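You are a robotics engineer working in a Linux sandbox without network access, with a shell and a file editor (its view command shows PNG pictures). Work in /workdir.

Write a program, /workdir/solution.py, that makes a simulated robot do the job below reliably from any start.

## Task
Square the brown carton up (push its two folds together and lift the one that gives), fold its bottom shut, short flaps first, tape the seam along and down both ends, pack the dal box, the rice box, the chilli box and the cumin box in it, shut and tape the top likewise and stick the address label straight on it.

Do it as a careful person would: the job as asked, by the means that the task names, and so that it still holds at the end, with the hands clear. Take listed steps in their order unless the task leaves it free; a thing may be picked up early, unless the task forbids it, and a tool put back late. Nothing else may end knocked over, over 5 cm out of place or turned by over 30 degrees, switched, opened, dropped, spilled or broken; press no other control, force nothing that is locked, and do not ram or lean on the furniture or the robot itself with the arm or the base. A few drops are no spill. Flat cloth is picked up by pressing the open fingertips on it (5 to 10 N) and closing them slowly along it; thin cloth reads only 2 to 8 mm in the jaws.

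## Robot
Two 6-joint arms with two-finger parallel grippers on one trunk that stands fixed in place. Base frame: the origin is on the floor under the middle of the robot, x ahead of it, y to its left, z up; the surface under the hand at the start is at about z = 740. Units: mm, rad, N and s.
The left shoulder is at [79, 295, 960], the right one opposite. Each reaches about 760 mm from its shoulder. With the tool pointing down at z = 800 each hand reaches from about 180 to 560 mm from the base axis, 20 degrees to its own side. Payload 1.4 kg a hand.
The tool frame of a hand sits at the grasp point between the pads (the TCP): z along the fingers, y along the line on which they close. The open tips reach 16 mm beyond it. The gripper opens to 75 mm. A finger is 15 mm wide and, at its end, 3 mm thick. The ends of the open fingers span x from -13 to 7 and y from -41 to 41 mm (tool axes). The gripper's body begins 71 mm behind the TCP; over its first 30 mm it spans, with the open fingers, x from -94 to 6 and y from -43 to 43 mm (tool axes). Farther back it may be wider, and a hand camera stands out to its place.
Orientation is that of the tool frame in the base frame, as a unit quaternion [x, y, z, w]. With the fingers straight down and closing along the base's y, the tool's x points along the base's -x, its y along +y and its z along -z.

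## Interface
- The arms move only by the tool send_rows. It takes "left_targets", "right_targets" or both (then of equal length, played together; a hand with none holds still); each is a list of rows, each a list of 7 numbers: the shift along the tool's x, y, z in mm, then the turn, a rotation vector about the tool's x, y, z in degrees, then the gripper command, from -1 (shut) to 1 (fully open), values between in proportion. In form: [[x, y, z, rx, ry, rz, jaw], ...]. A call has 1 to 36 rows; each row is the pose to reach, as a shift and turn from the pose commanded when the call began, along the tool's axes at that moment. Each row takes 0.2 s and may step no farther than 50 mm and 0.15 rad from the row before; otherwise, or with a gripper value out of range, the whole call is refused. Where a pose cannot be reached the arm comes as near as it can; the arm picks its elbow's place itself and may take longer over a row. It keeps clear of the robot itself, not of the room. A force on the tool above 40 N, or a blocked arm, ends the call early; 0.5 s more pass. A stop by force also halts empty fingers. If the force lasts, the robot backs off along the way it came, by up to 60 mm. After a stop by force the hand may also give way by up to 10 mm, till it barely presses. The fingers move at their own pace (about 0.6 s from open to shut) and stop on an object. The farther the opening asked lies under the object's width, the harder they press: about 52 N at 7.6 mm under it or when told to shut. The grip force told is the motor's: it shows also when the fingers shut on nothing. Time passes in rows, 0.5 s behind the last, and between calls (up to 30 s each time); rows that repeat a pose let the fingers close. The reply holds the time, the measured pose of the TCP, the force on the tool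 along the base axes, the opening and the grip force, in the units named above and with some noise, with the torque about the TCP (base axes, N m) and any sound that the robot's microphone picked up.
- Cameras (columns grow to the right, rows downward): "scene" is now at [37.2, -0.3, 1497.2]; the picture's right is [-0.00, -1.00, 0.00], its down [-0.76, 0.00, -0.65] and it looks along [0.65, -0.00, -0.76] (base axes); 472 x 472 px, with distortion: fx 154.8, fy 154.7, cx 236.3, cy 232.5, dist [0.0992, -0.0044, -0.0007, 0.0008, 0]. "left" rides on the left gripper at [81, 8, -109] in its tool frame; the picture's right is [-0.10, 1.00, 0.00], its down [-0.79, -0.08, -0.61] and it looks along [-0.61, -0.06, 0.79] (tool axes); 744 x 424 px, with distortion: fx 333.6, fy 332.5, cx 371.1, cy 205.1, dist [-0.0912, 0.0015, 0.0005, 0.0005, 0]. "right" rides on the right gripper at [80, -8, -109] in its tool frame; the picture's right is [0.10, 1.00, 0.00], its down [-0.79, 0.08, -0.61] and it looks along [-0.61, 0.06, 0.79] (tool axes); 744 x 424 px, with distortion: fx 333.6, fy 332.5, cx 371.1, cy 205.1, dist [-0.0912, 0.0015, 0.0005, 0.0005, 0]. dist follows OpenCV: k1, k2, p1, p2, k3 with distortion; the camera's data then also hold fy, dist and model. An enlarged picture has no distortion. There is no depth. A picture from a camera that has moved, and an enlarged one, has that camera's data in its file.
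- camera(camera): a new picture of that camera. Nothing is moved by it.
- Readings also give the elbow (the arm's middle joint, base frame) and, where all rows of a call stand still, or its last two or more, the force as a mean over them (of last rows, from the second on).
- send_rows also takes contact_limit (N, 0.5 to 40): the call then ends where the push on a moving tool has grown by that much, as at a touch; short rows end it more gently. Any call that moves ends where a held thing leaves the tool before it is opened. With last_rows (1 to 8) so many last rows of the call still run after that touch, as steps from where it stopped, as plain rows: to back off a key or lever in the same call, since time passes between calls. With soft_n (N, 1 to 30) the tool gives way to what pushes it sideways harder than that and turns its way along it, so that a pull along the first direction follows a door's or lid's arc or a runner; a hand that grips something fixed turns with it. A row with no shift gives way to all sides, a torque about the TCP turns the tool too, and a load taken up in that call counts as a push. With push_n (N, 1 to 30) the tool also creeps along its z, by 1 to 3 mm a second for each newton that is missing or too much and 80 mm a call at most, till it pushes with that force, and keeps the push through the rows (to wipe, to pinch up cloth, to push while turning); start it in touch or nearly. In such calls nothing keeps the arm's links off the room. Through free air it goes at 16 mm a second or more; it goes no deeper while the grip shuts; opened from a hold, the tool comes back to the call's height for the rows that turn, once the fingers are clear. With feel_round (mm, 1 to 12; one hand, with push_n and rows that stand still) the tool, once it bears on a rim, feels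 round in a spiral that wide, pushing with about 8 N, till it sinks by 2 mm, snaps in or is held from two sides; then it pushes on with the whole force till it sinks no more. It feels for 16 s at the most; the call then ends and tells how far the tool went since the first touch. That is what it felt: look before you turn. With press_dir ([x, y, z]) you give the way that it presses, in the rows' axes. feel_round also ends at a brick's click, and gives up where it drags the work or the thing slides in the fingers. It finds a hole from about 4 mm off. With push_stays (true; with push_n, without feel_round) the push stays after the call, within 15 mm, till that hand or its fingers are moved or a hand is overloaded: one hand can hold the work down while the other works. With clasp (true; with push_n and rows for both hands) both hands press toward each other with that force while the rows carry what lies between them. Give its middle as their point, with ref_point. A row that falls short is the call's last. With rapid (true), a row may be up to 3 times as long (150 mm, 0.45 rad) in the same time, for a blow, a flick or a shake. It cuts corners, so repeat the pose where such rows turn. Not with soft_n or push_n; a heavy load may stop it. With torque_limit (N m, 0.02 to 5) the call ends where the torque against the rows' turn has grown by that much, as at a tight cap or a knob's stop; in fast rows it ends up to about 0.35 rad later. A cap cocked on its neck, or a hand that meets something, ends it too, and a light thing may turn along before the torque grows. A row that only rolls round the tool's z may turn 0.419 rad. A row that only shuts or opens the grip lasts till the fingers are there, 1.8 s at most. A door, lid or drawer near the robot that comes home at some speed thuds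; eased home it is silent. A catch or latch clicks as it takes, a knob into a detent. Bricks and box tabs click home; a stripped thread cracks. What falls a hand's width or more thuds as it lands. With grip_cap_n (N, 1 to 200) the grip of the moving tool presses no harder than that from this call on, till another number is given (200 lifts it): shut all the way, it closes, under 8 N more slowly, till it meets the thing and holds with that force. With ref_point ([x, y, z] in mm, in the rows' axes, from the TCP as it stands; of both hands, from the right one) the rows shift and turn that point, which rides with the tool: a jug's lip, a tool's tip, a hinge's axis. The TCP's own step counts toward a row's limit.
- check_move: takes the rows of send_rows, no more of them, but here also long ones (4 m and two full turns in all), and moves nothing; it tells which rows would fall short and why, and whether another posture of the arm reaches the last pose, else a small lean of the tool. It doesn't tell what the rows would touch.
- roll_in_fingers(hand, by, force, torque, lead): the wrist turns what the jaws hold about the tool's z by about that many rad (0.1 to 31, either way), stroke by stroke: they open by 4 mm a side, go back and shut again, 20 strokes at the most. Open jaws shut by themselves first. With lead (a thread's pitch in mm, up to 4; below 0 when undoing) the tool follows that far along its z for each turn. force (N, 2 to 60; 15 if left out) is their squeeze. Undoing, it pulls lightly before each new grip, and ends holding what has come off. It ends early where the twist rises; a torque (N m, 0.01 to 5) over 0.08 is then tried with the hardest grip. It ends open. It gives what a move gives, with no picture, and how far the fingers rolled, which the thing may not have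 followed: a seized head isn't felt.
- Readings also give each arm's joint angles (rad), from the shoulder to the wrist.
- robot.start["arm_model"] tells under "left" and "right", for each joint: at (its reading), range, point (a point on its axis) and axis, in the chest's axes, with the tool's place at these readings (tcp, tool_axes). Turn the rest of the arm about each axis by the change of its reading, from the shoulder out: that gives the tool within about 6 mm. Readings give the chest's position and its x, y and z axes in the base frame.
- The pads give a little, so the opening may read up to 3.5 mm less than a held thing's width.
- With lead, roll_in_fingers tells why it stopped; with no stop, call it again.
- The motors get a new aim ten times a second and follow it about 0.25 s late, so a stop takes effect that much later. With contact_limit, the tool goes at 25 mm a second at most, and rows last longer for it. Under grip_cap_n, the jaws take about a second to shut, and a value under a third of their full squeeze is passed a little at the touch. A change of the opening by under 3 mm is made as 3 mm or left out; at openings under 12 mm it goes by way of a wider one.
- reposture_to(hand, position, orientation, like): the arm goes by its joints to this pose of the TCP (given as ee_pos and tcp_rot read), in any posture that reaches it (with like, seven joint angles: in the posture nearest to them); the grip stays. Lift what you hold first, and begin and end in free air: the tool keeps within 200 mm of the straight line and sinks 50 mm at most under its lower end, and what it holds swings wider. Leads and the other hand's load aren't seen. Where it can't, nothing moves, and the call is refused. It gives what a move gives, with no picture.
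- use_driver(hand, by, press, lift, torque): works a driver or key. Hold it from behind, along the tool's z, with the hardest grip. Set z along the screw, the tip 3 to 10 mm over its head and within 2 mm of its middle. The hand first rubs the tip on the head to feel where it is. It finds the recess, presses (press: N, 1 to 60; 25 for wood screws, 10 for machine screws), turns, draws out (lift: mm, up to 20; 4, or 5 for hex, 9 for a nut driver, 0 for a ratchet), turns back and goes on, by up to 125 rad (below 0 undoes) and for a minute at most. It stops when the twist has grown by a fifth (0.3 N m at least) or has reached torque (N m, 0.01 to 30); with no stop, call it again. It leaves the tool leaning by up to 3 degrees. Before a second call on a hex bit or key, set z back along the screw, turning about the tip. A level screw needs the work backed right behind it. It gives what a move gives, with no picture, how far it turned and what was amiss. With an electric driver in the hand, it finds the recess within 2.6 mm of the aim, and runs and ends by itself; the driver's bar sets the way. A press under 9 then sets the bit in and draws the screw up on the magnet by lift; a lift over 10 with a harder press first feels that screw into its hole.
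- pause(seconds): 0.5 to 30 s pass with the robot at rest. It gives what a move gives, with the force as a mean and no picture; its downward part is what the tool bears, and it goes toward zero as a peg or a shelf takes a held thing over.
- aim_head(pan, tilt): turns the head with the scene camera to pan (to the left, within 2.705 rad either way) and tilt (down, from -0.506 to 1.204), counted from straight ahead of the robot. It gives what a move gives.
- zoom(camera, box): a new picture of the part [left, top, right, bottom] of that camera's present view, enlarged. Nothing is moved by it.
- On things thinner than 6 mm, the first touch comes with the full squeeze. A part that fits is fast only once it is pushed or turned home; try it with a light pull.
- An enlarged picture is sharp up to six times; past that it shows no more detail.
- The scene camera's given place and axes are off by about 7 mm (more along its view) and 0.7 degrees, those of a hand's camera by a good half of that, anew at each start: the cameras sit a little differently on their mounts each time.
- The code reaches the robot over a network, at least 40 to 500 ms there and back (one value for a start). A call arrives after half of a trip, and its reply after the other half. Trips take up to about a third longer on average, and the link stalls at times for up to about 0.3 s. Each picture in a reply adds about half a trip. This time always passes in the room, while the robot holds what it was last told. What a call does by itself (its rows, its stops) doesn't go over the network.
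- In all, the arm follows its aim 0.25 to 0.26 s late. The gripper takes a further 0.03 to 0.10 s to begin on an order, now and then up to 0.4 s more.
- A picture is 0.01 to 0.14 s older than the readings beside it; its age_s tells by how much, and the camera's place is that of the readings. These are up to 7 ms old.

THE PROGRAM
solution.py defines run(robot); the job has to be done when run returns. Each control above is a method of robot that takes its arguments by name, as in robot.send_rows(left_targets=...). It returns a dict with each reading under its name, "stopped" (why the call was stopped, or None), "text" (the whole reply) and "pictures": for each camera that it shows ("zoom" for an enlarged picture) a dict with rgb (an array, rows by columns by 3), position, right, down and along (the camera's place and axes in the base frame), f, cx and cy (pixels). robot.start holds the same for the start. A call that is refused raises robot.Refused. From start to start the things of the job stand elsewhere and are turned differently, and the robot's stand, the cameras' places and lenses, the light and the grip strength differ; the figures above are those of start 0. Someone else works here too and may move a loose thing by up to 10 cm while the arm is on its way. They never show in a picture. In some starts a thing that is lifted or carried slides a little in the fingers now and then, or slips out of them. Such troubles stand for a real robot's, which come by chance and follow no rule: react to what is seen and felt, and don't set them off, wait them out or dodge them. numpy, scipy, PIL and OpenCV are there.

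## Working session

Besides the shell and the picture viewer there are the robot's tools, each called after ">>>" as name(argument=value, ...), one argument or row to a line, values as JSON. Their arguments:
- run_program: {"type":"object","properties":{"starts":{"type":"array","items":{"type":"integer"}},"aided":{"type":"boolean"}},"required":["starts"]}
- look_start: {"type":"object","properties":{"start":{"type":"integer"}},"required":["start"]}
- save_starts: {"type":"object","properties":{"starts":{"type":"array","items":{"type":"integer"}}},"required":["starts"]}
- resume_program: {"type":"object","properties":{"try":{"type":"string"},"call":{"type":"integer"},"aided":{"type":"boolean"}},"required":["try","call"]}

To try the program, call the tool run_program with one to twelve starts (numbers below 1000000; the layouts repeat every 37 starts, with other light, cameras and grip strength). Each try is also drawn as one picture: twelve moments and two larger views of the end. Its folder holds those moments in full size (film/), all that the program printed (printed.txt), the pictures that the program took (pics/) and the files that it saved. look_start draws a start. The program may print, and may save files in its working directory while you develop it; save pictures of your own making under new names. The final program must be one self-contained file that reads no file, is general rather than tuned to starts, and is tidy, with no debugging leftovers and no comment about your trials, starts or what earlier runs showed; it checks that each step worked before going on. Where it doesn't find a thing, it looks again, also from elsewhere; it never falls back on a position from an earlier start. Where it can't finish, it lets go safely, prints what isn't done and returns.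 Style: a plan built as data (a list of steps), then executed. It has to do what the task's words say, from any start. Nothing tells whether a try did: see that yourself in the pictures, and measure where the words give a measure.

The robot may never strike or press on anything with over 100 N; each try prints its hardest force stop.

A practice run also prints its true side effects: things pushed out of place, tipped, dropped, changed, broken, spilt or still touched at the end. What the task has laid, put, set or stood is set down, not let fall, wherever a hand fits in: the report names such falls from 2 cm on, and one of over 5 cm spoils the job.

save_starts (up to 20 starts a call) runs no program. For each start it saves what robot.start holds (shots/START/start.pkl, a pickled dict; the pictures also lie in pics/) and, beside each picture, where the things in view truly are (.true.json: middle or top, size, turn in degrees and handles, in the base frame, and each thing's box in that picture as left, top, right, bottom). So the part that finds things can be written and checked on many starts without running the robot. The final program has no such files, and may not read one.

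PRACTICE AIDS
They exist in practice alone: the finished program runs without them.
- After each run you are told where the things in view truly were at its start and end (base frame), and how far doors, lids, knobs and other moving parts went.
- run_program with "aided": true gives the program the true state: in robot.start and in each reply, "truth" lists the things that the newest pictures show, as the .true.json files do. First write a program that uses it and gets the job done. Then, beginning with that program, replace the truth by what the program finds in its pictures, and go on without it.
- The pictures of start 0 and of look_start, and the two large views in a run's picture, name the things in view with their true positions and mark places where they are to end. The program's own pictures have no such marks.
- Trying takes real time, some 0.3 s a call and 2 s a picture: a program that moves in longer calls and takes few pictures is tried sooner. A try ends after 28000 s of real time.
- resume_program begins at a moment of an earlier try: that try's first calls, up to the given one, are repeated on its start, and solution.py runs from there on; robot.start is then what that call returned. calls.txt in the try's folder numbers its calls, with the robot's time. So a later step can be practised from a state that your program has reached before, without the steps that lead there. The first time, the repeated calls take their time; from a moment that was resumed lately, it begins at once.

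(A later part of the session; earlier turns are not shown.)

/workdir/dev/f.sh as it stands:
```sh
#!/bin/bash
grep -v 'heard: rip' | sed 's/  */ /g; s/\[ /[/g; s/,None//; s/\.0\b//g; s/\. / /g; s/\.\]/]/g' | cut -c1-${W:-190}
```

>>> run_program(
  starts=[0,2,7,13,16],
  aided=true,
)

```text
start 0: the program ran to its end; ended at 11 s after 14 calls; force stops 0; side effects: none; picture: runs/075_start0/film.png
truly, at the start (base frame, mm): dal box middle [422.0, 170.0, 773.0], turned 120.0 degrees; brown carton inside top [420.0, -44.0, 828.0], turned -83.0 degrees; rice box middle [521.0, 297.0, 773.0], turned 52.0 degrees; chilli box middle [383.0, 316.0, 770.0], turned 91.0 degrees; cumin box middle [666.0, 181.0, 770.0], turned -6.0 degrees; address label middle [777.0, -377.0, 815.0], turned -111.0 degrees; brown carton front bottom flap middle [371.0, -51.0, 742.0], turned to 0.0 degrees (shut 90.0, open 0.0); brown carton left bottom flap middle [371.0, -15.0, 749.0], turned to 0.0 degrees (shut 90.0, open 0.0); brown carton back bottom flap middle [393.0, -219.0, 752.0], turned to 0.0 degrees (shut 90.0, open 0.0); brown carton left wall middle [460.0, -4.0, 749.0], turned to 2.0 degrees (shut 90.0, open 0.0); brown carton back wall middle [486.0, -207.0, 752.0], turned to 178.0 degrees (shut 90.0, open 0.0); brown carton front top flap middle [557.0, -27.0, 742.0], turned to 0.0 degrees (shut 90.0, open 0.0); brown carton left top flap middle [549.0, 7.0, 749.0], turned to 0.0 degrees (shut 90.0, open 0.0); brown carton back top flap middle [579.0, -196.0, 752.0], turned to 0.0 degrees (shut 90.0, open 0.0)
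truly, at the end (base frame, mm): brown carton middle [464.0, -39.0, 742.0], turned -83.0 degrees; dal box middle [422.0, 170.0, 773.0], turned 120.0 degrees; brown carton inside top [420.0, -44.0, 828.0], turned -83.0 degrees; rice box middle [521.0, 297.0, 773.0], turned 52.0 degrees; chilli box middle [383.0, 316.0, 770.0], turned 91.0 degrees; cumin box middle [666.0, 181.0, 770.0], turned -6.0 degrees; address label middle [777.0, -377.0, 815.0], turned -111.0 degrees; red tape gun middle [538.0, -503.0, 769.0], turned 5.0 degrees
truly, parts that move: brown carton front bottom flap turns from 90 (shut) to 0 (open) degrees: 0 at the start, 0 to 0 on the way, 0 at the end; brown carton left bottom flap turns from 90 (shut) to 0 (open) degrees: 0 at the start, 0 to 0 on the way, 0 at the end; brown carton back bottom flap turns from 90 (shut) to 0 (open) degrees: 0 at the start, 0 to 0 on the way, 0 at the end; brown carton left wall turns from 90 (shut) to 0 (open) degrees: 2 at the start, 2 to 2 on the way, 2 at the end; brown carton back wall turns from 90 (shut) to 0 (open) degrees: 178 at the start, 178 to 178 on the way, 178 at the end; brown carton front top flap turns from 90 (shut) to 0 (open) degrees: 0 at the start, 0 to 0 on the way, 0 at the end; brown carton left top flap turns from 90 (shut) to 0 (open) degrees: 0 at the start, 0 to 0 on the way, 0 at the end; brown carton back top flap turns from 90 (shut) to 0 (open) degrees: 0 at the start, 0 to 0 on the way, 0 at the end

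start 2: the program ran to its end; ended at 616 s after 303 calls; force stops 0; side effects: kit rice is still touched; kit carton front top is still touched; picture: runs/075_start2/film.png
truly, at the start (base frame, mm): dal box middle [361.0, 283.0, 773.0], turned -167.0 degrees; brown carton inside top [430.0, 87.0, 828.0], turned -106.0 degrees; rice box middle [462.0, 479.0, 773.0], turned 159.0 degrees; chilli box middle [503.0, 288.0, 770.0], turned 29.0 degrees; cumin box middle [644.0, 369.0, 770.0], turned -101.0 degrees; address label middle [793.0, -231.0, 815.0], turned -127.0 degrees; brown carton back bottom flap middle [336.0, -63.0, 752.0], turned to 0.0 degrees (shut 90.0, open 0.0); brown carton right bottom flap middle [330.0, -98.0, 745.0], turned to -0.0 degrees (shut 90.0, open 0.0); brown carton back wall middle [426.0, -89.0, 752.0], turned to 178.0 degrees (shut 90.0, open 0.0); brown carton front bottom flap middle [383.0, 100.0, 742.0], turned to 0.0 degrees (shut 90.0, open 0.0); brown carton left bottom flap middle [396.0, 133.0, 749.0], turned to 0.0 degrees (shut 90.0, open 0.0); brown carton left wall middle [482.0, 108.0, 749.0], turned to 2.0 degrees (shut 90.0, open 0.0); brown carton back top flap middle [516.0, -114.0, 752.0], turned to 0.0 degrees (shut 90.0, open 0.0); brown carton front top flap middle [563.0, 49.0, 742.0], turned to 0.0 degrees (shut 90.0, open 0.0); brown carton left top flap middle [569.0, 84.0, 749.0], turned to 0.0 degrees (shut 90.0, open 0.0); red tape gun middle [500.0, -304.0, 769.0], turned 6.0 degrees
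truly, at the end (base frame, mm): brown carton middle [363.0, 26.0, 792.0], turned 95.0 degrees; dal box middle [480.0, 93.0, 780.0], turned 94.0 degrees; rice box middle [412.0, 74.0, 869.0], turned 93.0 degrees; chilli box middle [338.0, 470.0, 770.0], turned 89.0 degrees; cumin box middle [644.0, 369.0, 770.0], turned -101.0 degrees; address label middle [793.0, -231.0, 815.0], turned -127.0 degrees; brown carton front top flap middle [362.0, 26.0, 886.0], turned to -1.7 degrees (shut 90.0, open 0.0); brown carton right top flap middle [439.0, 158.0, 882.0], turned to 0.0 degrees (shut 90.0, open 0.0); brown carton back top flap middle [535.0, 47.0, 886.0], turned to 0.1 degrees (shut 90.0, open 0.0); brown carton left top flap middle [459.0, -84.0, 882.0], turned to 1.5 degrees (shut 90.0, open 0.0); brown carton right wall middle [439.0, 158.0, 792.0], turned to 87.9 degrees (shut 90.0, open 0.0); brown carton back wall middle [535.0, 47.0, 792.0], turned to 92.1 degrees (shut 90.0, open 0.0); brown carton right bottom flap middle [444.0, 115.0, 746.0], turned to 90.0 degrees (shut 90.0, open 0.0); brown carton back bottom flap middle [492.0, 43.0, 742.0], turned to 90.2 degrees (shut 90.0, open 0.0); brown carton left wall middle [459.0, -85.0, 792.0], turned to 87.9 degrees (shut 90.0, open 0.0); brown carton left bottom flap middle [454.0, -42.0, 746.0], turned to 90.0 degrees (shut 90.0, open 0.0)
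truly, parts that move: brown carton back bottom flap turns from 90 (shut) to 0 (open) degrees: 0 at the start, -1.5 to 90.4 on the way, 90.2 at the end; brown carton right bottom flap turns from 90 (shut) to 0 (open) degrees: -0 at the start, -0 to 152.3 on the way, 90 at the end; brown carton back wall turns from 90 (shut) to 0 (open) degrees: 178 at the start, 45 to 178 on the way, 92.1 at the end; brown carton front bottom flap turns from 90 (shut) to 0 (open) degrees: 0 at the start, -1.5 to 90.4 on the way, 90.3 at the end; brown carton left bottom flap turns from 90 (shut) to 0 (open) degrees: 0 at the start, 0 to 152.6 on the way, 90 at the end; brown carton left wall turns from 90 (shut) to 0 (open) degrees: 2 at the start, 2 to 135 on the way, 87.9 at the end; brown carton back top flap turns from 90 (shut) to 0 (open) degrees: 0 at the start, -3.8 to 2.4 on the way, 0.1 at the end; brown carton front top flap turns from 90 (shut) to 0 (open) degrees: 0 at the start, -9.1 to 4.3 on the way, -1.7 at the end

start 7: the program ran to its end; ended at 11 s after 14 calls; force stops 0; side effects: none; picture: runs/075_start7/film.png
truly, at the start (base frame, mm): dal box middle [325.0, 212.0, 773.0], turned 136.0 degrees; brown carton inside top [411.0, -1.0, 828.0], turned -85.0 degrees; rice box middle [560.0, 304.0, 773.0], turned 102.0 degrees; chilli box middle [635.0, 34.0, 770.0], turned -93.0 degrees; cumin box middle [468.0, 210.0, 770.0], turned 0.0 degrees; address label middle [659.0, -411.0, 815.0], turned -89.0 degrees; brown carton back bottom flap middle [378.0, -175.0, 752.0], turned to 0.0 degrees (shut 90.0, open 0.0); brown carton front bottom flap middle [362.0, -6.0, 742.0], turned to 0.0 degrees (shut 90.0, open 0.0); brown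 carton back wall middle [471.0, -166.0, 752.0], turned to 178.0 degrees (shut 90.0, open 0.0); brown carton left bottom flap middle [362.0, 30.0, 749.0], turned to 0.0 degrees (shut 90.0, open 0.0); brown carton left wall middle [452.0, 38.0, 749.0], turned to 2.0 degrees (shut 90.0, open 0.0); brown carton back top flap middle [565.0, -157.0, 752.0], turned to 0.0 degrees (shut 90.0, open 0.0); brown carton front top flap middle [549.0, 12.0, 742.0], turned to 0.0 degrees (shut 90.0, open 0.0); brown carton left top flap middle [541.0, 47.0, 749.0], turned to 0.0 degrees (shut 90.0, open 0.0); red tape gun middle [436.0, -494.0, 769.0], turned 12.0 degrees
truly, at the end (base frame, mm): brown carton middle [455.0, 3.0, 742.0], turned -85.0 degrees; dal box middle [325.0, 212.0, 773.0], turned 136.0 degrees; brown carton inside top [411.0, -1.0, 828.0], turned -85.0 degrees; rice box middle [560.0, 304.0, 773.0], turned 102.0 degrees; chilli box middle [635.0, 34.0, 770.0], turned -93.0 degrees; cumin box middle [468.0, 210.0, 770.0], turned 0.0 degrees; address label middle [659.0, -411.0, 815.0], turned -89.0 degrees; red tape gun middle [436.0, -494.0, 769.0], turned 12.0 degrees
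truly, parts that move: brown carton back bottom flap turns from 90 (shut) to 0 (open) degrees: 0 at the start, 0 to 0 on the way, 0 at the end; brown carton front bottom flap turns from 90 (shut) to 0 (open) degrees: 0 at the start, 0 to 0 on the way, 0 at the end; brown carton back wall turns from 90 (shut) to 0 (open) degrees: 178 at the start, 178 to 178 on the way, 178 at the end; brown carton left bottom flap turns from 90 (shut) to 0 (open) degrees: 0 at the start, 0 to 0 on the way, 0 at the end; brown carton left wall turns from 90 (shut) to 0 (open) degrees: 2 at the start, 2 to 2 on the way, 2 at the end; brown carton back top flap turns from 90 (shut) to 0 (open) degrees: 0 at the start, 0 to 0 on the way, 0 at the end; brown carton front top flap turns from 90 (shut) to 0 (open) degrees: 0 at the start, 0 to 0 on the way, 0 at the end; brown carton left top flap turns from 90 (shut) to 0 (open) degrees: 0 at the start, 0 to 0 on the way, 0 at the end

start 13: the program ran to its end; ended at 12 s after 14 calls; force stops 0; side effects: none; picture: runs/075_start13/film.png
truly, at the start (base frame, mm): brown carton middle [325.0, -120.0, 742.0], turned -84.0 degrees; dal box middle [245.0, 145.0, 773.0], turned -52.0 degrees; brown carton inside top [281.0, -124.0, 828.0], turned -84.0 degrees; rice box middle [417.0, 166.0, 773.0], turned -124.0 degrees; chilli box middle [527.0, 24.0, 770.0], turned -130.0 degrees; cumin box middle [512.0, 305.0, 770.0], turned -153.0 degrees; address label middle [612.0, -475.0, 815.0], turned -94.0 degrees; brown carton back wall middle [343.0, -288.0, 752.0], turned to 178.0 degrees (shut 90.0, open 0.0); brown carton back bottom flap middle [250.0, -299.0, 752.0], turned to 0.0 degrees (shut 90.0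, open 0.0); brown carton back top flap middle [437.0, -278.0, 752.0], turned to 0.0 degrees (shut 90.0, open 0.0); brown carton left wall middle [321.0, -85.0, 749.0], turned to 2.0 degrees (shut 90.0, open 0.0); brown carton front bottom flap middle [232.0, -130.0, 742.0], turned to 0.0 degrees (shut 90.0, open 0.0); brown carton front top flap middle [418.0, -109.0, 742.0], turned to 0.0 degrees (shut 90.0, open 0.0); brown carton left bottom flap middle [232.0, -94.0, 749.0], turned to 0.0 degrees (shut 90.0, open 0.0); brown carton left top flap middle [411.0, -75.0, 749.0], turned to 0.0 degrees (shut 90.0, open 0.0); red tape gun middle [383.0, -585.0, 769.0], turned 3.0 degrees
truly, at the end (base frame, mm): brown carton middle [325.0, -120.0, 742.0], turned -84.0 degrees; dal box middle [245.0, 145.0, 773.0], turned -52.0 degrees; brown carton inside top [281.0, -124.0, 828.0], turned -84.0 degrees; rice box middle [417.0, 166.0, 773.0], turned -124.0 degrees; chilli box middle [527.0, 24.0, 770.0], turned -130.0 degrees; cumin box middle [512.0, 305.0, 770.0], turned -153.0 degrees; address label middle [612.0, -475.0, 815.0], turned -94.0 degrees; red tape gun middle [383.0, -585.0, 769.0], turned 3.0 degrees; brown carton back bottom flap middle [250.0, -299.0, 752.0], turned to 0.0 degrees (shut 90.0, open 0.0); brown carton back wall middle [343.0, -288.0, 752.0], turned to 178.0 degrees (shut 90.0, open 0.0); brown carton right top flap middle [437.0, -314.0, 745.0], turned to -0.0 degrees (shut 90.0, open 0.0); brown carton back top flap middle [437.0, -278.0, 752.0], turned to 0.0 degrees (shut 90.0, open 0.0)
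truly, parts that move: brown carton back wall turns from 90 (shut) to 0 (open) degrees: 178 at the start, 178 to 178 on the way, 178 at the end; brown carton back bottom flap turns from 90 (shut) to 0 (open) degrees: 0 at the start, 0 to 0 on the way, 0 at the end; brown carton back top flap turns from 90 (shut) to 0 (open) degrees: 0 at the start, 0 to 0 on the way, 0 at the end; brown carton left wall turns from 90 (shut) to 0 (open) degrees: 2 at the start, 2 to 2 on the way, 2 at the end; brown carton front bottom flap turns from 90 (shut) to 0 (open) degrees: 0 at the start, 0 to 0 on the way, 0 at the end; brown carton front top flap turns from 90 (shut) to 0 (open) degrees: 0 at the start, 0 to 0 on the way, 0 at the end; brown carton left bottom flap turns from 90 (shut) to 0 (open) degrees: 0 at the start, 0 to 0 on the way, 0 at the end; brown carton left top flap turns from 90 (shut) to 0 (open) degrees: 0 at the start, 0 to 0 on the way, 0 at the end

start 16: the program ran to its end; ended at 18 s after 14 calls; force stops 0; side effects: none; picture: runs/075_start16/film.png
truly, at the start (base frame, mm): dal box middle [372.0, 427.0, 773.0], turned 86.0 degrees; brown carton inside top [401.0, 131.0, 828.0], turned -102.0 degrees; rice box middle [542.0, 328.0, 773.0], turned 105.0 degrees; chilli box middle [669.0, 252.0, 770.0], turned -30.0 degrees; cumin box middle [648.0, 404.0, 770.0], turned -69.0 degrees; address label middle [752.0, -316.0, 815.0], turned -53.0 degrees; brown carton back bottom flap middle [319.0, -26.0, 752.0], turned to 0.0 degrees (shut 90.0, open 0.0); brown carton back wall middle [411.0, -45.0, 752.0], turned to 178.0 degrees (shut 90.0, open 0.0); brown carton left bottom flap middle [364.0, 174.0, 749.0],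 turned to 0.0 degrees (shut 90.0, open 0.0); brown carton front bottom flap middle [353.0, 141.0, 742.0], turned to 0.0 degrees (shut 90.0, open 0.0); brown carton left wall middle [452.0, 156.0, 749.0], turned to 2.0 degrees (shut 90.0, open 0.0); brown carton back top flap middle [503.0, -63.0, 752.0], turned to 0.0 degrees (shut 90.0, open 0.0); brown carton left top flap middle [540.0, 138.0, 749.0], turned to 0.0 degrees (shut 90.0, open 0.0); brown carton front top flap middle [537.0, 103.0, 742.0], turned to 0.0 degrees (shut 90.0, open 0.0); red tape gun middle [477.0, -354.0, 769.0], turned 3.0 degrees
truly, at the end (base frame, mm): brown carton middle [445.0, 122.0, 742.0], turned -102.0 degrees; dal box middle [372.0, 427.0, 773.0], turned 86.0 degrees; brown carton inside top [401.0, 131.0, 828.0], turned -102.0 degrees; rice box middle [542.0, 328.0, 773.0], turned 105.0 degrees; chilli box middle [669.0, 252.0, 770.0], turned -30.0 degrees; cumin box middle [648.0, 404.0, 770.0], turned -69.0 degrees; address label middle [752.0, -316.0, 815.0], turned -53.0 degrees; red tape gun middle [477.0, -354.0, 769.0], turned 3.0 degrees
truly, parts that move: brown carton back bottom flap turns from 90 (shut) to 0 (open) degrees: 0 at the start, 0 to 0 on the way, 0 at the end; brown carton back wall turns from 90 (shut) to 0 (open) degrees: 178 at the start, 178 to 178 on the way, 178 at the end; brown carton left bottom flap turns from 90 (shut) to 0 (open) degrees: 0 at the start, 0 to 0 on the way, 0 at the end; brown carton front bottom flap turns from 90 (shut) to 0 (open) degrees: 0 at the start, 0 to 0 on the way, 0 at the end; brown carton left wall turns from 90 (shut) to 0 (open) degrees: 2 at the start, 2 to 2 on the way, 2 at the end; brown carton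 back top flap turns from 90 (shut) to 0 (open) degrees: 0 at the start, 0 to 0 on the way, 0 at the end; brown carton left top flap turns from 90 (shut) to 0 (open) degrees: 0 at the start, 0 to 0 on the way, 0 at the end; brown carton front top flap turns from 90 (shut) to 0 (open) degrees: 0 at the start, 0 to 0 on the way, 0 at the end
```

```bash
cd /workdir; tail -1 runs/075_start0/dbg.txt | tail -c 170; cat runs/075_start2/dbg.txt | W=170 dev/f.sh | sed -E 's/^.*(Trouble)/\1/; s/ lw:8[0-9.]*//; s/^(lag [^t]*).*/\1/; s/ t=.*\| r tip/ r/' | sed -n '/^== 8/,$p' | grep -v -e '^wall' -e '^top' -e '^mid' -e '^side' -e '^lag' -e '^==' | tail -32
```

```text
 roller true [-30 -117] 900 err [8 -16 -6]
 roller true [-141 4] 862 err [6 -19 -8]
 roller true [-141 -0] 910 err [3 -20 -9]
 roller true [-116 5] 941 err [7 -16 -4]
 roller true [9 7] 941 err [8 -17 -5]
 ## 338 heard: snap
taped t=364 i:([448,61,921],-84)
 carton bottom [437 30 136] guess [448 41 135]
 carton bottom [432 21 225] guess [448 41 225]
 carton bottom [437 37 93] guess [448 41 93]
creased t=413 i:([437,37,921],93)
held t=425 l tip[430 82 926] e[57 -35 91] F[-1 0 19] g66 i:([437,37,921],93) lbf:92.4 rbf:92.2
 roller true [-29 -117] 900 err [7 -14 -3]
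 roller true [-134 4] 862 err [4 -18 -6]
 roller true [-134 0] 914 err [3 -18 -6]
 roller true [-107 7] 941 err [5 -12 -2]
 roller true [16 8] 942 err [6 -15 -1]
 ## 484 heard: snap
taped t=510 i:([438,37,921],93)
clasped r[445 -84 859] e[19 -21 -4] F[1 -9 0] g50 i:([438,34,923],93) lbf:92.4
rolled r[446 -83 917] e[1 -22 7] F[0 -10 1] g50 i:([448,32,845],92)
down r[450 -84 818] e[5 -23 9] F[0 -10 3] g50 i:([450,33,748],94)
 carton open [449 33 95] guess [448 41 93]
above t=564 l tip[451 56 980] e[-5 -1 -9] F[0 -1 -2] g49 C:([363,26,792],95,90)
half t=569 l tip[480 78 817] e[-3 -2 -9] F[0 0 -2] g49 C:([363,26,792],95,90)
in t=571 l tip[478 80 787] e[-5 0 1] F[0 -2 1] g49 C:([363,26,792],95,90)
 packed dal [57 36] 780 -1 0
above t=603 l tip[432 54 976] e[-1 -1 -12] F[-5 6 -6] g50 C:([363,26,792],95,90)
half t=607 l tip[411 61 876] e[4 -10 52] F[-2 4 18] g50 C:([363,26,792],95,90) ftf:-3.2
half t=611 l tip[402 60 873] e[4 -17 48] F[1 2 20] g50 C:([363,26,792],95,90) ftf:-9.1
half t=614 l tip[414 62 877] e[-1 -4 52] F[-2 5 18] g50 C:([363,26,792],95,90)
Trouble: the 
```

```bash
cd /workdir && wc -l src/* dev/*.py dev/*.sh && cat src/a_geom.py src/ba_view.py
```

```text
   158 src/a_geom.py
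    90 src/b_rig.py
    47 src/ba_view.py
    55 src/bb_table.py
   166 src/d_poses.py
   548 src/e_job.py
   249 dev/arms.py
     8 dev/boxpath.py
    11 dev/ceil.py
    15 dev/clear.py
    78 dev/dbg.py
    31 dev/dry.py
    68 dev/dry2.py
    21 dev/e1.py
    28 dev/e10.py
    14 dev/e11.py
    13 dev/e12.py
     8 dev/e13.py
    15 dev/e14.py
     9 dev/e15.py
    14 dev/e16.py
     8 dev/e17.py
     9 dev/e18.py
     9 dev/e19.py
    22 dev/e2.py
    14 dev/e20.py
    18 dev/e21.py
     6 dev/e22.py
    11 dev/e23.py
    15 dev/e3.py
    20 dev/e4.py
    21 dev/e5.py
    18 dev/e6.py
    31 dev/e7.py
    17 dev/e8.py
    13 dev/e9.py
     5 dev/ed.py
    13 dev/fitk.py
    10 dev/full.py
    40 dev/kin.py
    31 dev/lab.py
    26 dev/lib0.py
    11 dev/mont.py
    31 dev/s1.py
    18 dev/s2.py
     8 dev/s3.py
     8 dev/st.py
    10 dev/sv.py
    19 dev/t1.py
    22 dev/t2.py
    20 dev/t3.py
    93 dev/truth.py
    27 dev/vw.py
    10 dev/x1.py
    12 dev/x2.py
    18 dev/x3.py
    20 dev/x4.py
     6 dev/b.sh
     2 dev/f.sh
     4 dev/last.sh
     4 dev/lg.sh
     2 dev/mk.sh
     2 dev/show.sh
  2350 total
"""Squares up a flat carton, tapes its bottom, packs four boxes, tapes the top and labels it."""
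from collections import namedtuple

import cv2
import numpy as np
from scipy import ndimage
from scipy.optimize import least_squares, minimize
from scipy.spatial.transform import Rotation

# ---------------------------------------------------------------- geometry (mm, N; angles in degrees)

X, Y, Z = np.eye(3)
TABLE = 740.0
SIDE = {'left': 1, 'right': -1}
HANDS = tuple(SIDE)


def unit(v):
    return np.asarray(v, float) / np.linalg.norm(v)


def sin(a):
    return np.sin(np.radians(a))


def cos(a):
    return np.cos(np.radians(a))


def wrap(a, period=360):
    return (a + period / 2) % period - period / 2


def rot(axis, a):
    return Rotation.from_rotvec(unit(axis) * a, degrees=True).as_matrix()


def heading(a, dip=0):
    """Unit vector that points to the compass angle a and dips under the horizontal."""
    return np.array([cos(a) * cos(dip), sin(a) * cos(dip), -sin(dip)])


def bearing(v):
    return np.degrees(np.arctan2(v[1], v[0]))


def tool(z, x=-Z):
    """Tool axes with the fingers along z and the camera's side as near to x as can be."""
    z = unit(z)
    y = unit(np.cross(z, x))
    return np.column_stack([np.cross(y, z), y, z])


class Place(namedtuple('Place', 'x y yaw')):
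    """A thing's place on the table; e runs along it, f across it."""

    @property
    def e(self):
        return heading(self.yaw)

    @property
    def f(self):
        return heading(self.yaw - 90)

    def at(self, s=0, t=0, z=0):
        return np.array([self.x, self.y, z]) + s * self.e + t * self.f

    def moved(self, s=0, t=0, turn=0):
        return Place(*self.at(s, t)[:2], self.yaw + turn)

    def toward(self, other, part):
        return Place(*(np.array(self) + part * (np.array(other) - np.array(self))))

    def distance(self, other):
        return np.hypot(self.x - other.x, self.y - other.y)

    def local(self, points):
        d = np.asarray(points, float)[..., :2] - self[:2]
        return np.stack([d @ self.e[:2], d @ self.f[:2]], -1)


# ---------------------------------------------------------------- the arms' model

LOW = np.degrees([-2.583, -1.535, 0.035, -1.535, 0.035, -2.059])
HIGH = np.degrees([3.019, 2.059, 3.054, 1.535, 3.106, 2.059])
UPPER, FORE, KINK, LINK = 264.0, 252.25, 13.76, 73.9
WRIST_TO_TCP = np.array([44.0, 0, 166.5])
FINGERTIP = np.array([-3.0, 0, 16])
STIFFNESS = np.array([80, 80, 80, 10, 10, 10]) * 1000.0  # N mm per rad


def arm_base(hand):
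    return np.array([60.0, 300 * SIDE[hand], 960])


def chain(hand, q):
    """TCP, tool axes and the (point, axis) of each joint."""
    s, base = SIDE[hand], arm_base(hand)
    plane = rot(Z, -s * q[0])
    along = lambda a: plane @ [sin(a), 0, cos(a)]
    pitch = q[1] + q[2] + q[3]
    shoulder = base + plane @ [20, 0, 0]
    elbow = shoulder + UPPER * along(q[1])
    fore = elbow + FORE * along(q[1] + q[2] - KINK)
    wrist = fore + LINK * along(pitch)
    link = plane @ rot(Y, pitch)
    R = link @ rot(X, -s * (q[4] - 90)) @ rot(Z, -s * q[5])
    joints = [(base, -s * Z), (shoulder, plane[:, 1]), (elbow, plane[:, 1]), (fore, plane[:, 1]),
              (wrist, -s * link[:, 0]), (wrist, -s * R[:, 2])]
    return wrist + R @ WRIST_TO_TCP, R, joints


def solve(hand, p, R):
    """Joint angles for a pose, and the margin to the nearest limit (below 0: out of reach)."""
    s = SIDE[hand]
    wrist = p - R @ WRIST_TO_TCP - arm_base(hand)
    M = rot(Z, bearing(wrist)).T @ R
    pitch = wrap(np.degrees(np.arctan2(M[0, 2], M[2, 2])) - 135) + 135
    bend = -np.degrees(np.arcsin(np.clip(M[1, 2], -1, 1)))
    roll = bearing(((rot(Y, pitch) @ rot(X, bend)).T @ M)[:, 0])
    r, z = np.hypot(*wrist[:2]) - 20 - LINK * sin(pitch), wrist[2] - LINK * cos(pitch)
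    span = np.hypot(r, z)
    elbow = np.degrees(np.arccos(np.clip((span ** 2 - UPPER ** 2 - FORE ** 2) / (2 * UPPER * FORE), -1, 1)))
    lift = np.degrees(np.arctan2(r, z) - np.arctan2(FORE * sin(elbow), UPPER + FORE * cos(elbow)))
    q = np.array([-s * bearing(wrist), lift, elbow + KINK, pitch - lift - elbow - KINK, 90 - s * bend, -s * roll])
    return q, min((q - LOW).min(), (HIGH - q).min(), (UPPER + FORE - span) / 2)


Goal = namedtuple('Goal', 'p R gap', defaults=[None])


def loaded(hand, p, R, loads, gap=None):
    """The command that keeps the soft arm at (p, R) while it exerts the (force, point) loads."""
    q, margin = solve(hand, p, R)
    p0, R0, joints = chain(hand, q)
    torque = np.array([sum(np.cross(at - point, force) @ axis for force, at in loads) for point, axis in joints])
    p1, R1, _ = chain(hand, np.clip(q + np.degrees(torque / STIFFNESS), LOW + 1.5, HIGH - 1.5))
    return Goal(p1, R1, gap)


def touch(hand, tip, R, force=(0, 0, 0), gap=None):
    """Goal that puts the fingertips at tip, pushing with that force."""
    return loaded(hand, tip - R @ FINGERTIP, R, [(np.asarray(force, float), tip)], gap)


class Trouble(Exception):
    """A step did not work."""


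class Slipped(Trouble):
    """What a hand carried has left its fingers."""


# ---------------------------------------------------------------- the things

END, HALF, HEIGHT, FLAP = 122, 87, 105, 86  # the carton: half its length, half its width, its walls, its flaps
FACE = {'bottom': TABLE + HEIGHT + FLAP - 2, 'top': TABLE + HEIGHT}  # height of the side that is being shut
BOXES = {'dal': (100, 50, 66), 'rice': (100, 50, 66), 'chilli': (85, 45, 60), 'cumin': (85, 45, 60)}


# ---------------------------------------------------------------- pictures

CELL = 5.0
GRID = np.stack(np.meshgrid(np.arange(100, 1000, CELL), np.arange(-900, 900, CELL), [TABLE], indexing='ij'), -1)[:, :, 0]


class View:
    """A picture with its camera, corrected by a turn and a shift."""

    def __init__(self, picture, fix=np.zeros(6)):
        self.picture = picture
        self.position = picture['position'] + fix[3:]
        self.axes = Rotation.from_rotvec(fix[:3], degrees=True).as_matrix() @ np.column_stack(
            [picture['right'], picture['down'], picture['along']])

    def project(self, points):
        c, d = self.picture, (points - self.position) @ self.axes
        x = d[..., :2] / np.maximum(d[..., 2:], 1)
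        r2, k = (x * x).sum(-1, keepdims=True), c.get('dist', (0, 0))
        return c['f'] * x * (1 + k[0] * r2 + k[1] * r2 * r2) + [c['cx'], c['cy']]

    def sample(self, image, points):
        """What the image, which is in register with the picture, shows at the points."""
        at = self.project(points).astype(np.float32)
        rows = at.reshape(-1, at.shape[-2], 2)
        return cv2.remap(np.float32(image), rows, None, cv2.INTER_LINEAR).reshape(at.shape[:-1] + image.shape[2:])


def tint(rgb):
    """Log brightness, redness against blue and greenness; only the first changes in a shadow."""
    r, g, b = np.moveaxis(np.log(np.float32(rgb) + 4), -1, 0)
    return np.stack([(r + g + b) / 3, r - b, g - (r + b) / 2], -1)


def largest(mask, near=None):
    labels, n = ndimage.label(mask)
    counts = np.bincount((labels if near is None else labels[near]).ravel(), minlength=n + 2)
    return labels == 1 + np.argmax(counts[1:])


def hull(mask):
    out = np.zeros(mask.shape, np.uint8)
    if mask.any():
        cv2.fillConvexPoly(out, cv2.convexHull(cv2.findNonZero(np.uint8(mask))), 1)
    return out > 0
```

```bash
cd /workdir && cat src/b_rig.py src/bb_table.py
```

```text
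# ---------------------------------------------------------------- moving

REST = {h: Goal(np.array([270.0, 560 * s, 1040]), tool(heading(50 * s, 50))) for h, s in SIDE.items()}


class Rig:
    """Both arms, moved through goals in the base frame."""

    def __init__(self, robot):
        self.robot = robot
        self.state = robot.start
        self.aim = {h: Goal(*self.pose(h), min(75, self.gap(h) + 0.5)) for h in HANDS}
        self.heard = ''

    def pose(self, hand):
        return np.array(self.state[hand + '_ee_pos']), Rotation.from_quat(self.state[hand + '_tcp_rot']).as_matrix()

    def tip(self, hand):
        p, R = self.pose(hand)
        return p + R @ FINGERTIP

    def gap(self, hand):
        return self.state[hand + '_finger_gap']

    def call(self, name, **arguments):
        self.state = {**self.state, **getattr(self.robot, name)(**arguments)}
        self.heard += ''.join(line for line in self.state['text'].splitlines() if line.startswith('heard'))
        return self.state

    def pause(self, seconds):
        self.call('pause', seconds=seconds)

    def move(self, *stops, step=45, turn=8, hold=0, **options):
        """Goes in straight lines through the stops, each a dict of goals by hand."""
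        now = {h: self.aim[h] for h in HANDS if any(h in stop for stop in stops)}
        rows = []
        for stop in stops:
            stop = {h: stop.get(h, now[h]) for h in now}
            stop = {h: g if g.gap is not None else g._replace(gap=now[h].gap) for h, g in stop.items()}
            spin = {h: Rotation.from_matrix(now[h].R.T @ stop[h].R).as_rotvec() for h in now}
            n = max(max(np.linalg.norm(stop[h].p - now[h].p) / step, np.degrees(np.linalg.norm(spin[h])) / turn) for h in now)
            n = max(1, int(np.ceil(n - 1e-6)))
            for k in np.arange(1, n + 1) / n:
                rows.append({h: Goal(now[h].p + k * (stop[h].p - now[h].p),
                                     now[h].R @ Rotation.from_rotvec(k * spin[h]).as_matrix(), stop[h].gap) for h in now})
            now = stop
        rows += rows[-1:] * hold
        for first in range(0, len(rows), 36):
            self.send(rows[first:first + 36], options)

    def send(self, rows, options):
        targets = {}
        for h in rows[0]:
            p, R, _ = self.aim[h]
            targets[h + '_targets'] = [[*map(float, R.T @ (row[h].p - p)),
                                        *map(float, Rotation.from_matrix(R.T @ row[h].R).as_rotvec(degrees=True)),
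                                        float(np.clip(row[h].gap / 37.5 - 1, -1, 1))] for row in rows]
        reply = self.call('send_rows', **targets, **options)
        self.aim.update(rows[-1])
        if reply['stopped'] or 'now the measured' in reply['text']:
            for h in rows[0]:
                self.aim[h] = Goal(*self.pose(h), self.aim[h].gap)
        if reply['stopped']:
            raise (Slipped if 'left the tool' in reply['stopped'] else Trouble)('a move ended early: ' + reply['stopped'])

    def arc(self, goals):
        """Stops that lead to the goals by turning the joints evenly."""
        ends = {h: (solve(h, *self.aim[h][:2])[0], solve(h, *g[:2])[0]) for h, g in goals.items()}
        n = 1 + int(max(np.abs(b - a).max() for a, b in ends.values()) / 7)
        return [{h: Goal(*chain(h, a + (b - a) * k / n)[:2], goals[h].gap) for h, (a, b) in ends.items()}
                for k in range(1, n + 1)]

    def swing(self, goals, *stops, **options):
        self.move(*self.arc(goals), *stops, **options)

    def shifted(self, by, hands=HANDS, gap=None):
        """Goals that lie by that much from where the hands are now."""
        return {h: Goal(self.pose(h)[0] + by, self.pose(h)[1], gap) for h in hands}

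    def jaws(self, hand, gap, hold=3, **options):
        self.move({hand: self.aim[hand]._replace(gap=gap)}, hold=hold, **options)

    def rest(self, *hands):
        """Takes the hands out of the way. There, in free air, a lost aim shows and is set right."""
        self.swing({h: REST[h] for h in hands or HANDS})
        for h in hands or HANDS:
            if np.linalg.norm(self.pose(h)[0] - REST[h].p) > 22:
                self.call('reposture_to', hand=h, position=list(REST[h].p), orientation=list(Rotation.from_matrix(REST[h].R).as_quat()))




# ---------------------------------------------------------------- room on the table

def patch(s0, s1, t0, t1):
    """Points (s, t) that cover a rectangle."""
    return np.stack(np.meshgrid(*(np.linspace(a, b, 2 + int((b - a) / 25)) for a, b in ((s0, s1), (t0, t1)))), -1).reshape(-1, 2)


def cells(place, shape):
    xy = np.array(place[:2]) + shape @ [place.e[:2], place.f[:2]]
    return tuple(np.clip(np.rint((xy - GRID[0, 0, :2]) / CELL).astype(int), 0, np.array(GRID.shape[:2]) - 1).T)


def covered(place, shape):
    mask = np.zeros(GRID.shape[:2], bool)
    mask[cells(place, shape)] = True
    return hull(mask)


class Room:
    """How far each point of the table's plane is from what a mask marks."""

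    def __init__(self, taken):
        self.free = CELL * (ndimage.distance_transform_edt(~taken) - ndimage.distance_transform_edt(taken))

    def lack(self, place, shape, margin):
        """By how much the shape comes nearer than the margin."""
        return max(0, margin - self.free[cells(place, shape)].min())


def table_map(view):
    """The table top, and the leaflet and label feeder on it, as masks on the grid."""
    colour = cv2.GaussianBlur(tint(view.sample(view.picture['rgb'], GRID)), (0, 0), 1)
    middle = colour[40:110, 80:280].reshape(-1, 3)
    middle = middle[(np.hypot(middle[:, 1], middle[:, 2]) < 0.25) & (middle[:, 0] > np.median(middle[:, 0]) - 0.4)]
    light, red, green = np.moveaxis(colour - np.median(middle, 0), -1, 0)
    near = (GRID[..., 0] > 200) & (GRID[..., 0] < 830)
    labels, _ = ndimage.label(ndimage.binary_opening(
        near & (abs(red) < 0.06) & (abs(green) < 0.05) & (light > -0.7) & (light < 0.3), iterations=3))
    top = hull((labels > 0) & (np.bincount(labels.ravel())[labels] > 1500))
    plain = ndimage.binary_erosion(top, iterations=6) & (abs(red) < 0.25) & (abs(green) < 0.1)
    return top, ndimage.binary_opening(ndimage.binary_closing(plain & ((light > 0.2) | (light < -0.9)), iterations=2), iterations=4)


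GUN_SHAPE = np.vstack([patch(-98, 20, -15, 15), patch(45, 150, -79, 26), patch(180, 208, 20, 45)])
FLAT_SHAPE = patch(-290, 120, -136, 136)
PRISING_ZONE = patch(-415, 285, -140, 95)
WORK_ZONE = np.vstack([patch(-380, 352, -120, 90), patch(-150, 150, -175, 175)])
POINT = np.zeros((1, 2))


def box_shape(name):
    length, width, _ = BOXES[name]
    return patch(-length / 2, length / 2, -width / 2, width / 2)
```

```bash
cd /workdir && cat src/d_poses.py
```

```text
# ---------------------------------------------------------------- how the hands meet the things

ROLLER, ROLLER_RADIUS = np.array([196.0, 33, -6]), 12  # in the tool's axes, with the gun held for taping
ROLLER_SIDE, ROLLER_SAG = 31, 8
GUN_MIDDLE, GUN_WEIGHT = np.array([70.0, 0, -6]), 3.8


def eased(hand, p, R, point=(0, 0, 0), room=0):
    """Goal with the point of the tool at p, tilted outward as far as the wrist needs, also to draw back by room."""
    across = heading(bearing(p - arm_base(hand)) - 90)
    goals = [Goal(p - tilted @ point, tilted) for tilted in (rot(across, a) @ R for a in range(0, 70, 3))]
    return next((g for g in goals if all(solve(hand, g.p - d * g.R[:, 2], g.R)[1] > 3 for d in {0, room})), goals[0])


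def margin(goals):
    return min(solve(h, g.p, g.R)[1] for h, g in goals.items())


def on_gun(place, taping, lift=0, held=False, gap=None):
    """The right hand on the handle of the lying gun; for taping its camera faces the roller."""
    R = tool(-Z, place.e if taping else -place.e)
    p, R, _ = eased('right', place.at(0 if taping else -25, 0, 763 + lift), R)
    return {'right': loaded('right', p, R, [(held * GUN_WEIGHT * Z, place.at(GUN_MIDDLE[0], 0, p[2]))], gap)}


def rolling(c, face, s, t, z, force=(0, 0, 0)):
    """The gun with its roller at (s, t, z) of the carton: upright, or level if it lay with its plate up (face -1)."""
    R = tool(c.f, heading(c.yaw, 87 if face > 0 else 34) * [-face, -face, 1])
    at = c.at(s, t, z)
    p = at - R @ (ROLLER * [1, face, 1])
    return {'right': loaded('right', p, R, [(GUN_WEIGHT * Z, p + R @ GUN_MIDDLE), (np.array(force), at)])}


def holding(c, z, down, back=0, gap=66, s=45, t=0):
    """The left fingers flat on both long flaps."""
    R = tool(heading(c.yaw + 189, 20))
    tip = c.at(s, t, z + 2)
    return {'left': loaded('left', tip - R @ [7, 0, 16], R, [(-down * Z - back * c.e, tip)], gap)}


def squeezing(c, line, z, force=0, out=0):
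    """Both fingertips on opposite walls, on the line through the middle with that bearing."""
    along = np.abs(c.local(c.at() + heading(line)))
    radius = 1 / max(along / [END, HALF]) + out
    goals = {}
    for h, s in SIDE.items():
        tip = c.at(0, 0, z) + s * radius * heading(line)
        arm = bearing(tip - arm_base(h))
        aim = arm - s * np.clip(s * wrap(arm - line - 90 - 90 * s), np.interp(tip[0], [300, 380], [10, -50]), 50)
        goals[h] = touch(h, tip, tool(heading(aim, np.interp(z, [810, 890], [43, 30]))), -s * force * heading(line), 0)
    return goals


def clasping(c, z, roll, force=0, out=0, weight=0.5):
    """The carton on a spit: the shut left fingers as a pivot, the open right ones to drive it."""
    goals = {}
    for h, s in SIDE.items():
        tip = c.at(s * (END + out), 0, z)
        for slant in np.arange(0.1, 0.6, 0.01):
            axis = unit(-s * c.e + slant * c.f - 0.08 * Z)
            R = rot(axis, -s * roll) @ tool(axis, c.f)
            if solve(h, tip - R @ FINGERTIP, R)[1] > 8:
                break
        goals[h] = touch(h, tip, R, -s * force * c.e + weight * Z * (force > 0), 0 if s > 0 else 50)
    return goals


def on_short_flaps(c, z, angle, off=0, force=0, hands=HANDS, t=0):
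    """A fingertip on the outside of each short flap, which is folded by that angle."""
    goals = {}
    for h in hands:
        s = SIDE[h]
        up, outside = cos(angle) * Z - s * sin(angle) * c.e, sin(angle) * Z + s * cos(angle) * c.e
        R = tool(heading(c.yaw + 90 + 107 * s, np.interp(angle, [0, 60, 90, 150], [12, 15, 25, 65])))
        goals[h] = touch(h, c.at(118 * s, t, z) + 60 * up + (6 + off) * outside, R, -force * outside, 0)
    return goals


def on_near_flap(c, z, angle, lever, force=0, off=0):
    """The left fingertips on the outside of the near long flap."""
    up, outside = cos(angle) * Z + sin(angle) * c.f, sin(angle) * Z - cos(angle) * c.f
    R = tool(heading(c.yaw + 225, np.interp(angle, [0, 90], [15, 45])))
    return {'left': touch('left', c.at(-28, -83, z) + lever * up + (8 + off) * outside, R, -force * outside, 0)}


def on_far_flap(c, z, angle, lever, force=0, off=0):
    """The flat of the right fingers behind the far long flap, slanting toward it as far as the wrist allows."""
    up, outside = cos(angle) * Z - sin(angle) * c.f, sin(angle) * Z + cos(angle) * c.f
    tip = c.at(-12, 83, z) + lever * up + (11 + off) * outside
    for slant in np.arange(0.22, -0.4, -0.02):
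        R = tool(c.e - slant * outside + 0.15 * sin(angle) * c.f - 0.05 * Z, -outside)
        if solve('right', tip - R @ FINGERTIP, R)[1] > 4 + force / 2:
            break
    return {'right': touch('right', tip, R, -force * outside, 0)}


def bridging(c, z, lift=0, force=0, back=0):
    """The back edge of the right fingers, level, across both short flaps."""
    R = tool(heading(c.yaw + 7 - back / 15, 53 - lift / 12 - back / 12), Z)
    p = c.at(55 - back, 30, z + lift + back / 10) - R @ [-6, 0, 16]
    return {'right': loaded('right', p, R, [(-force * Z, c.at(0, 20, z))], 0)}


def prising(c, angle, floor, force=0, out=0):
    """A fingertip on each fold of the flat carton, the right one raised with its wall by that angle."""
    give = np.interp(angle, [15, 100], [0, 10])
    tips = {'left': c.at(121 - give + out, 0, floor['left'] + np.interp(angle, [40, 80], [0, 8])),
            'right': c.at(-120 - give - 170 * cos(angle) - out, 0, floor['right'] + 170 * sin(angle))}
    push = force * unit(tips['left'] - tips['right'])
    down = np.interp(angle, [30, 50], [3, 0]) * (force > 0)
    return {'left': touch('left', tips['left'], leaning(c, -np.interp(angle, [15, 80], [40, 50])), -push * [1, 1, 0] - down * Z, 0),
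            'right': touch('right', tips['right'], leaning(c, np.interp(angle, [2, 60], [35, 50])), push, 0)}


def leaning(c, angle):
    return tool(sin(angle) * c.e + cos(angle) * heading(c.yaw - 90, 75), -c.f)


def overbending(c, angle, radius=168, force=0):
    """The right fingertip on the raised fold, past the upright."""
    tip = c.at(-130 - radius * cos(angle), 0, TABLE + 4 + radius * sin(angle))
    return {'right': touch('right', tip, leaning(c, np.interp(angle, [101, 135], [50, 25])), -force * Z, 0)}


SQUEEZE = {'dal': 36, 'rice': 36, 'chilli': 14, 'cumin': 14}
Grip = namedtuple('Grip', 'turn shift lean')
SLOTS = {'dal': (62, 39, -20, 15), 'rice': (62, -39, -20, 15), 'chilli': (-73, 40, 26, -22), 'cumin': (-73, -40, 26, -22)}


CARRYING_GRIPS = [Grip(turn, 0, lean) for lean in (0, 12, 24) for turn in (0, 180)]


def packing_grips(name):
    return [Grip(turn, *SLOTS[name][2:]) for turn in (0, 180)]


def gripping(place, grip):
    along = heading(place.yaw + grip.turn)
    return tool(sin(grip.lean) * along - cos(grip.lean) * Z, along)


def on_box(place, name, grip, lift=0, gap=None, back=0):
    """The left fingers across a box, shifted and leaning along it, and drawn back along themselves."""
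    R, half = gripping(place, grip), BOXES[name][2] / 2
    middle = R.T @ (-grip.shift * heading(place.yaw + grip.turn) - (half - 13) * Z)
    p, R, _ = eased('left', place.at(z=TABLE + half + lift), R, middle, 45 * (lift < 20))
    return {'left': Goal(p - back * R[:, 2], R, gap)}


def awkward(place, name, grip):
    """By how many degrees the left hand has to depart from that grip on the box, or more where it can't reach."""
    goals = on_box(place, name, grip)
    slant = np.degrees(np.arccos(0.9999 * goals['left'].R[:, 2] @ gripping(place, grip)[:, 2]))
    return slant + grip.lean / 10 + 5 * max(0, 3 - margin(goals)) + 5 * max(0, 3 - margin(on_box(place, name, grip, 130)))


def on_label(place, s, z, gap=None, dip=20):
    """The right fingers above and below the label's end, their tips at s along it."""
    return {'right': touch('right', place.at(s, 0, z), tool(heading(place.yaw, dip), -place.f), gap=gap)}


def pressing(hand, tip, force=0):
    """A shut fingertip from above."""
    return {hand: touch(hand, tip, tool(heading(bearing(tip - arm_base(hand)), 55)), -force * Z, 0)}
```

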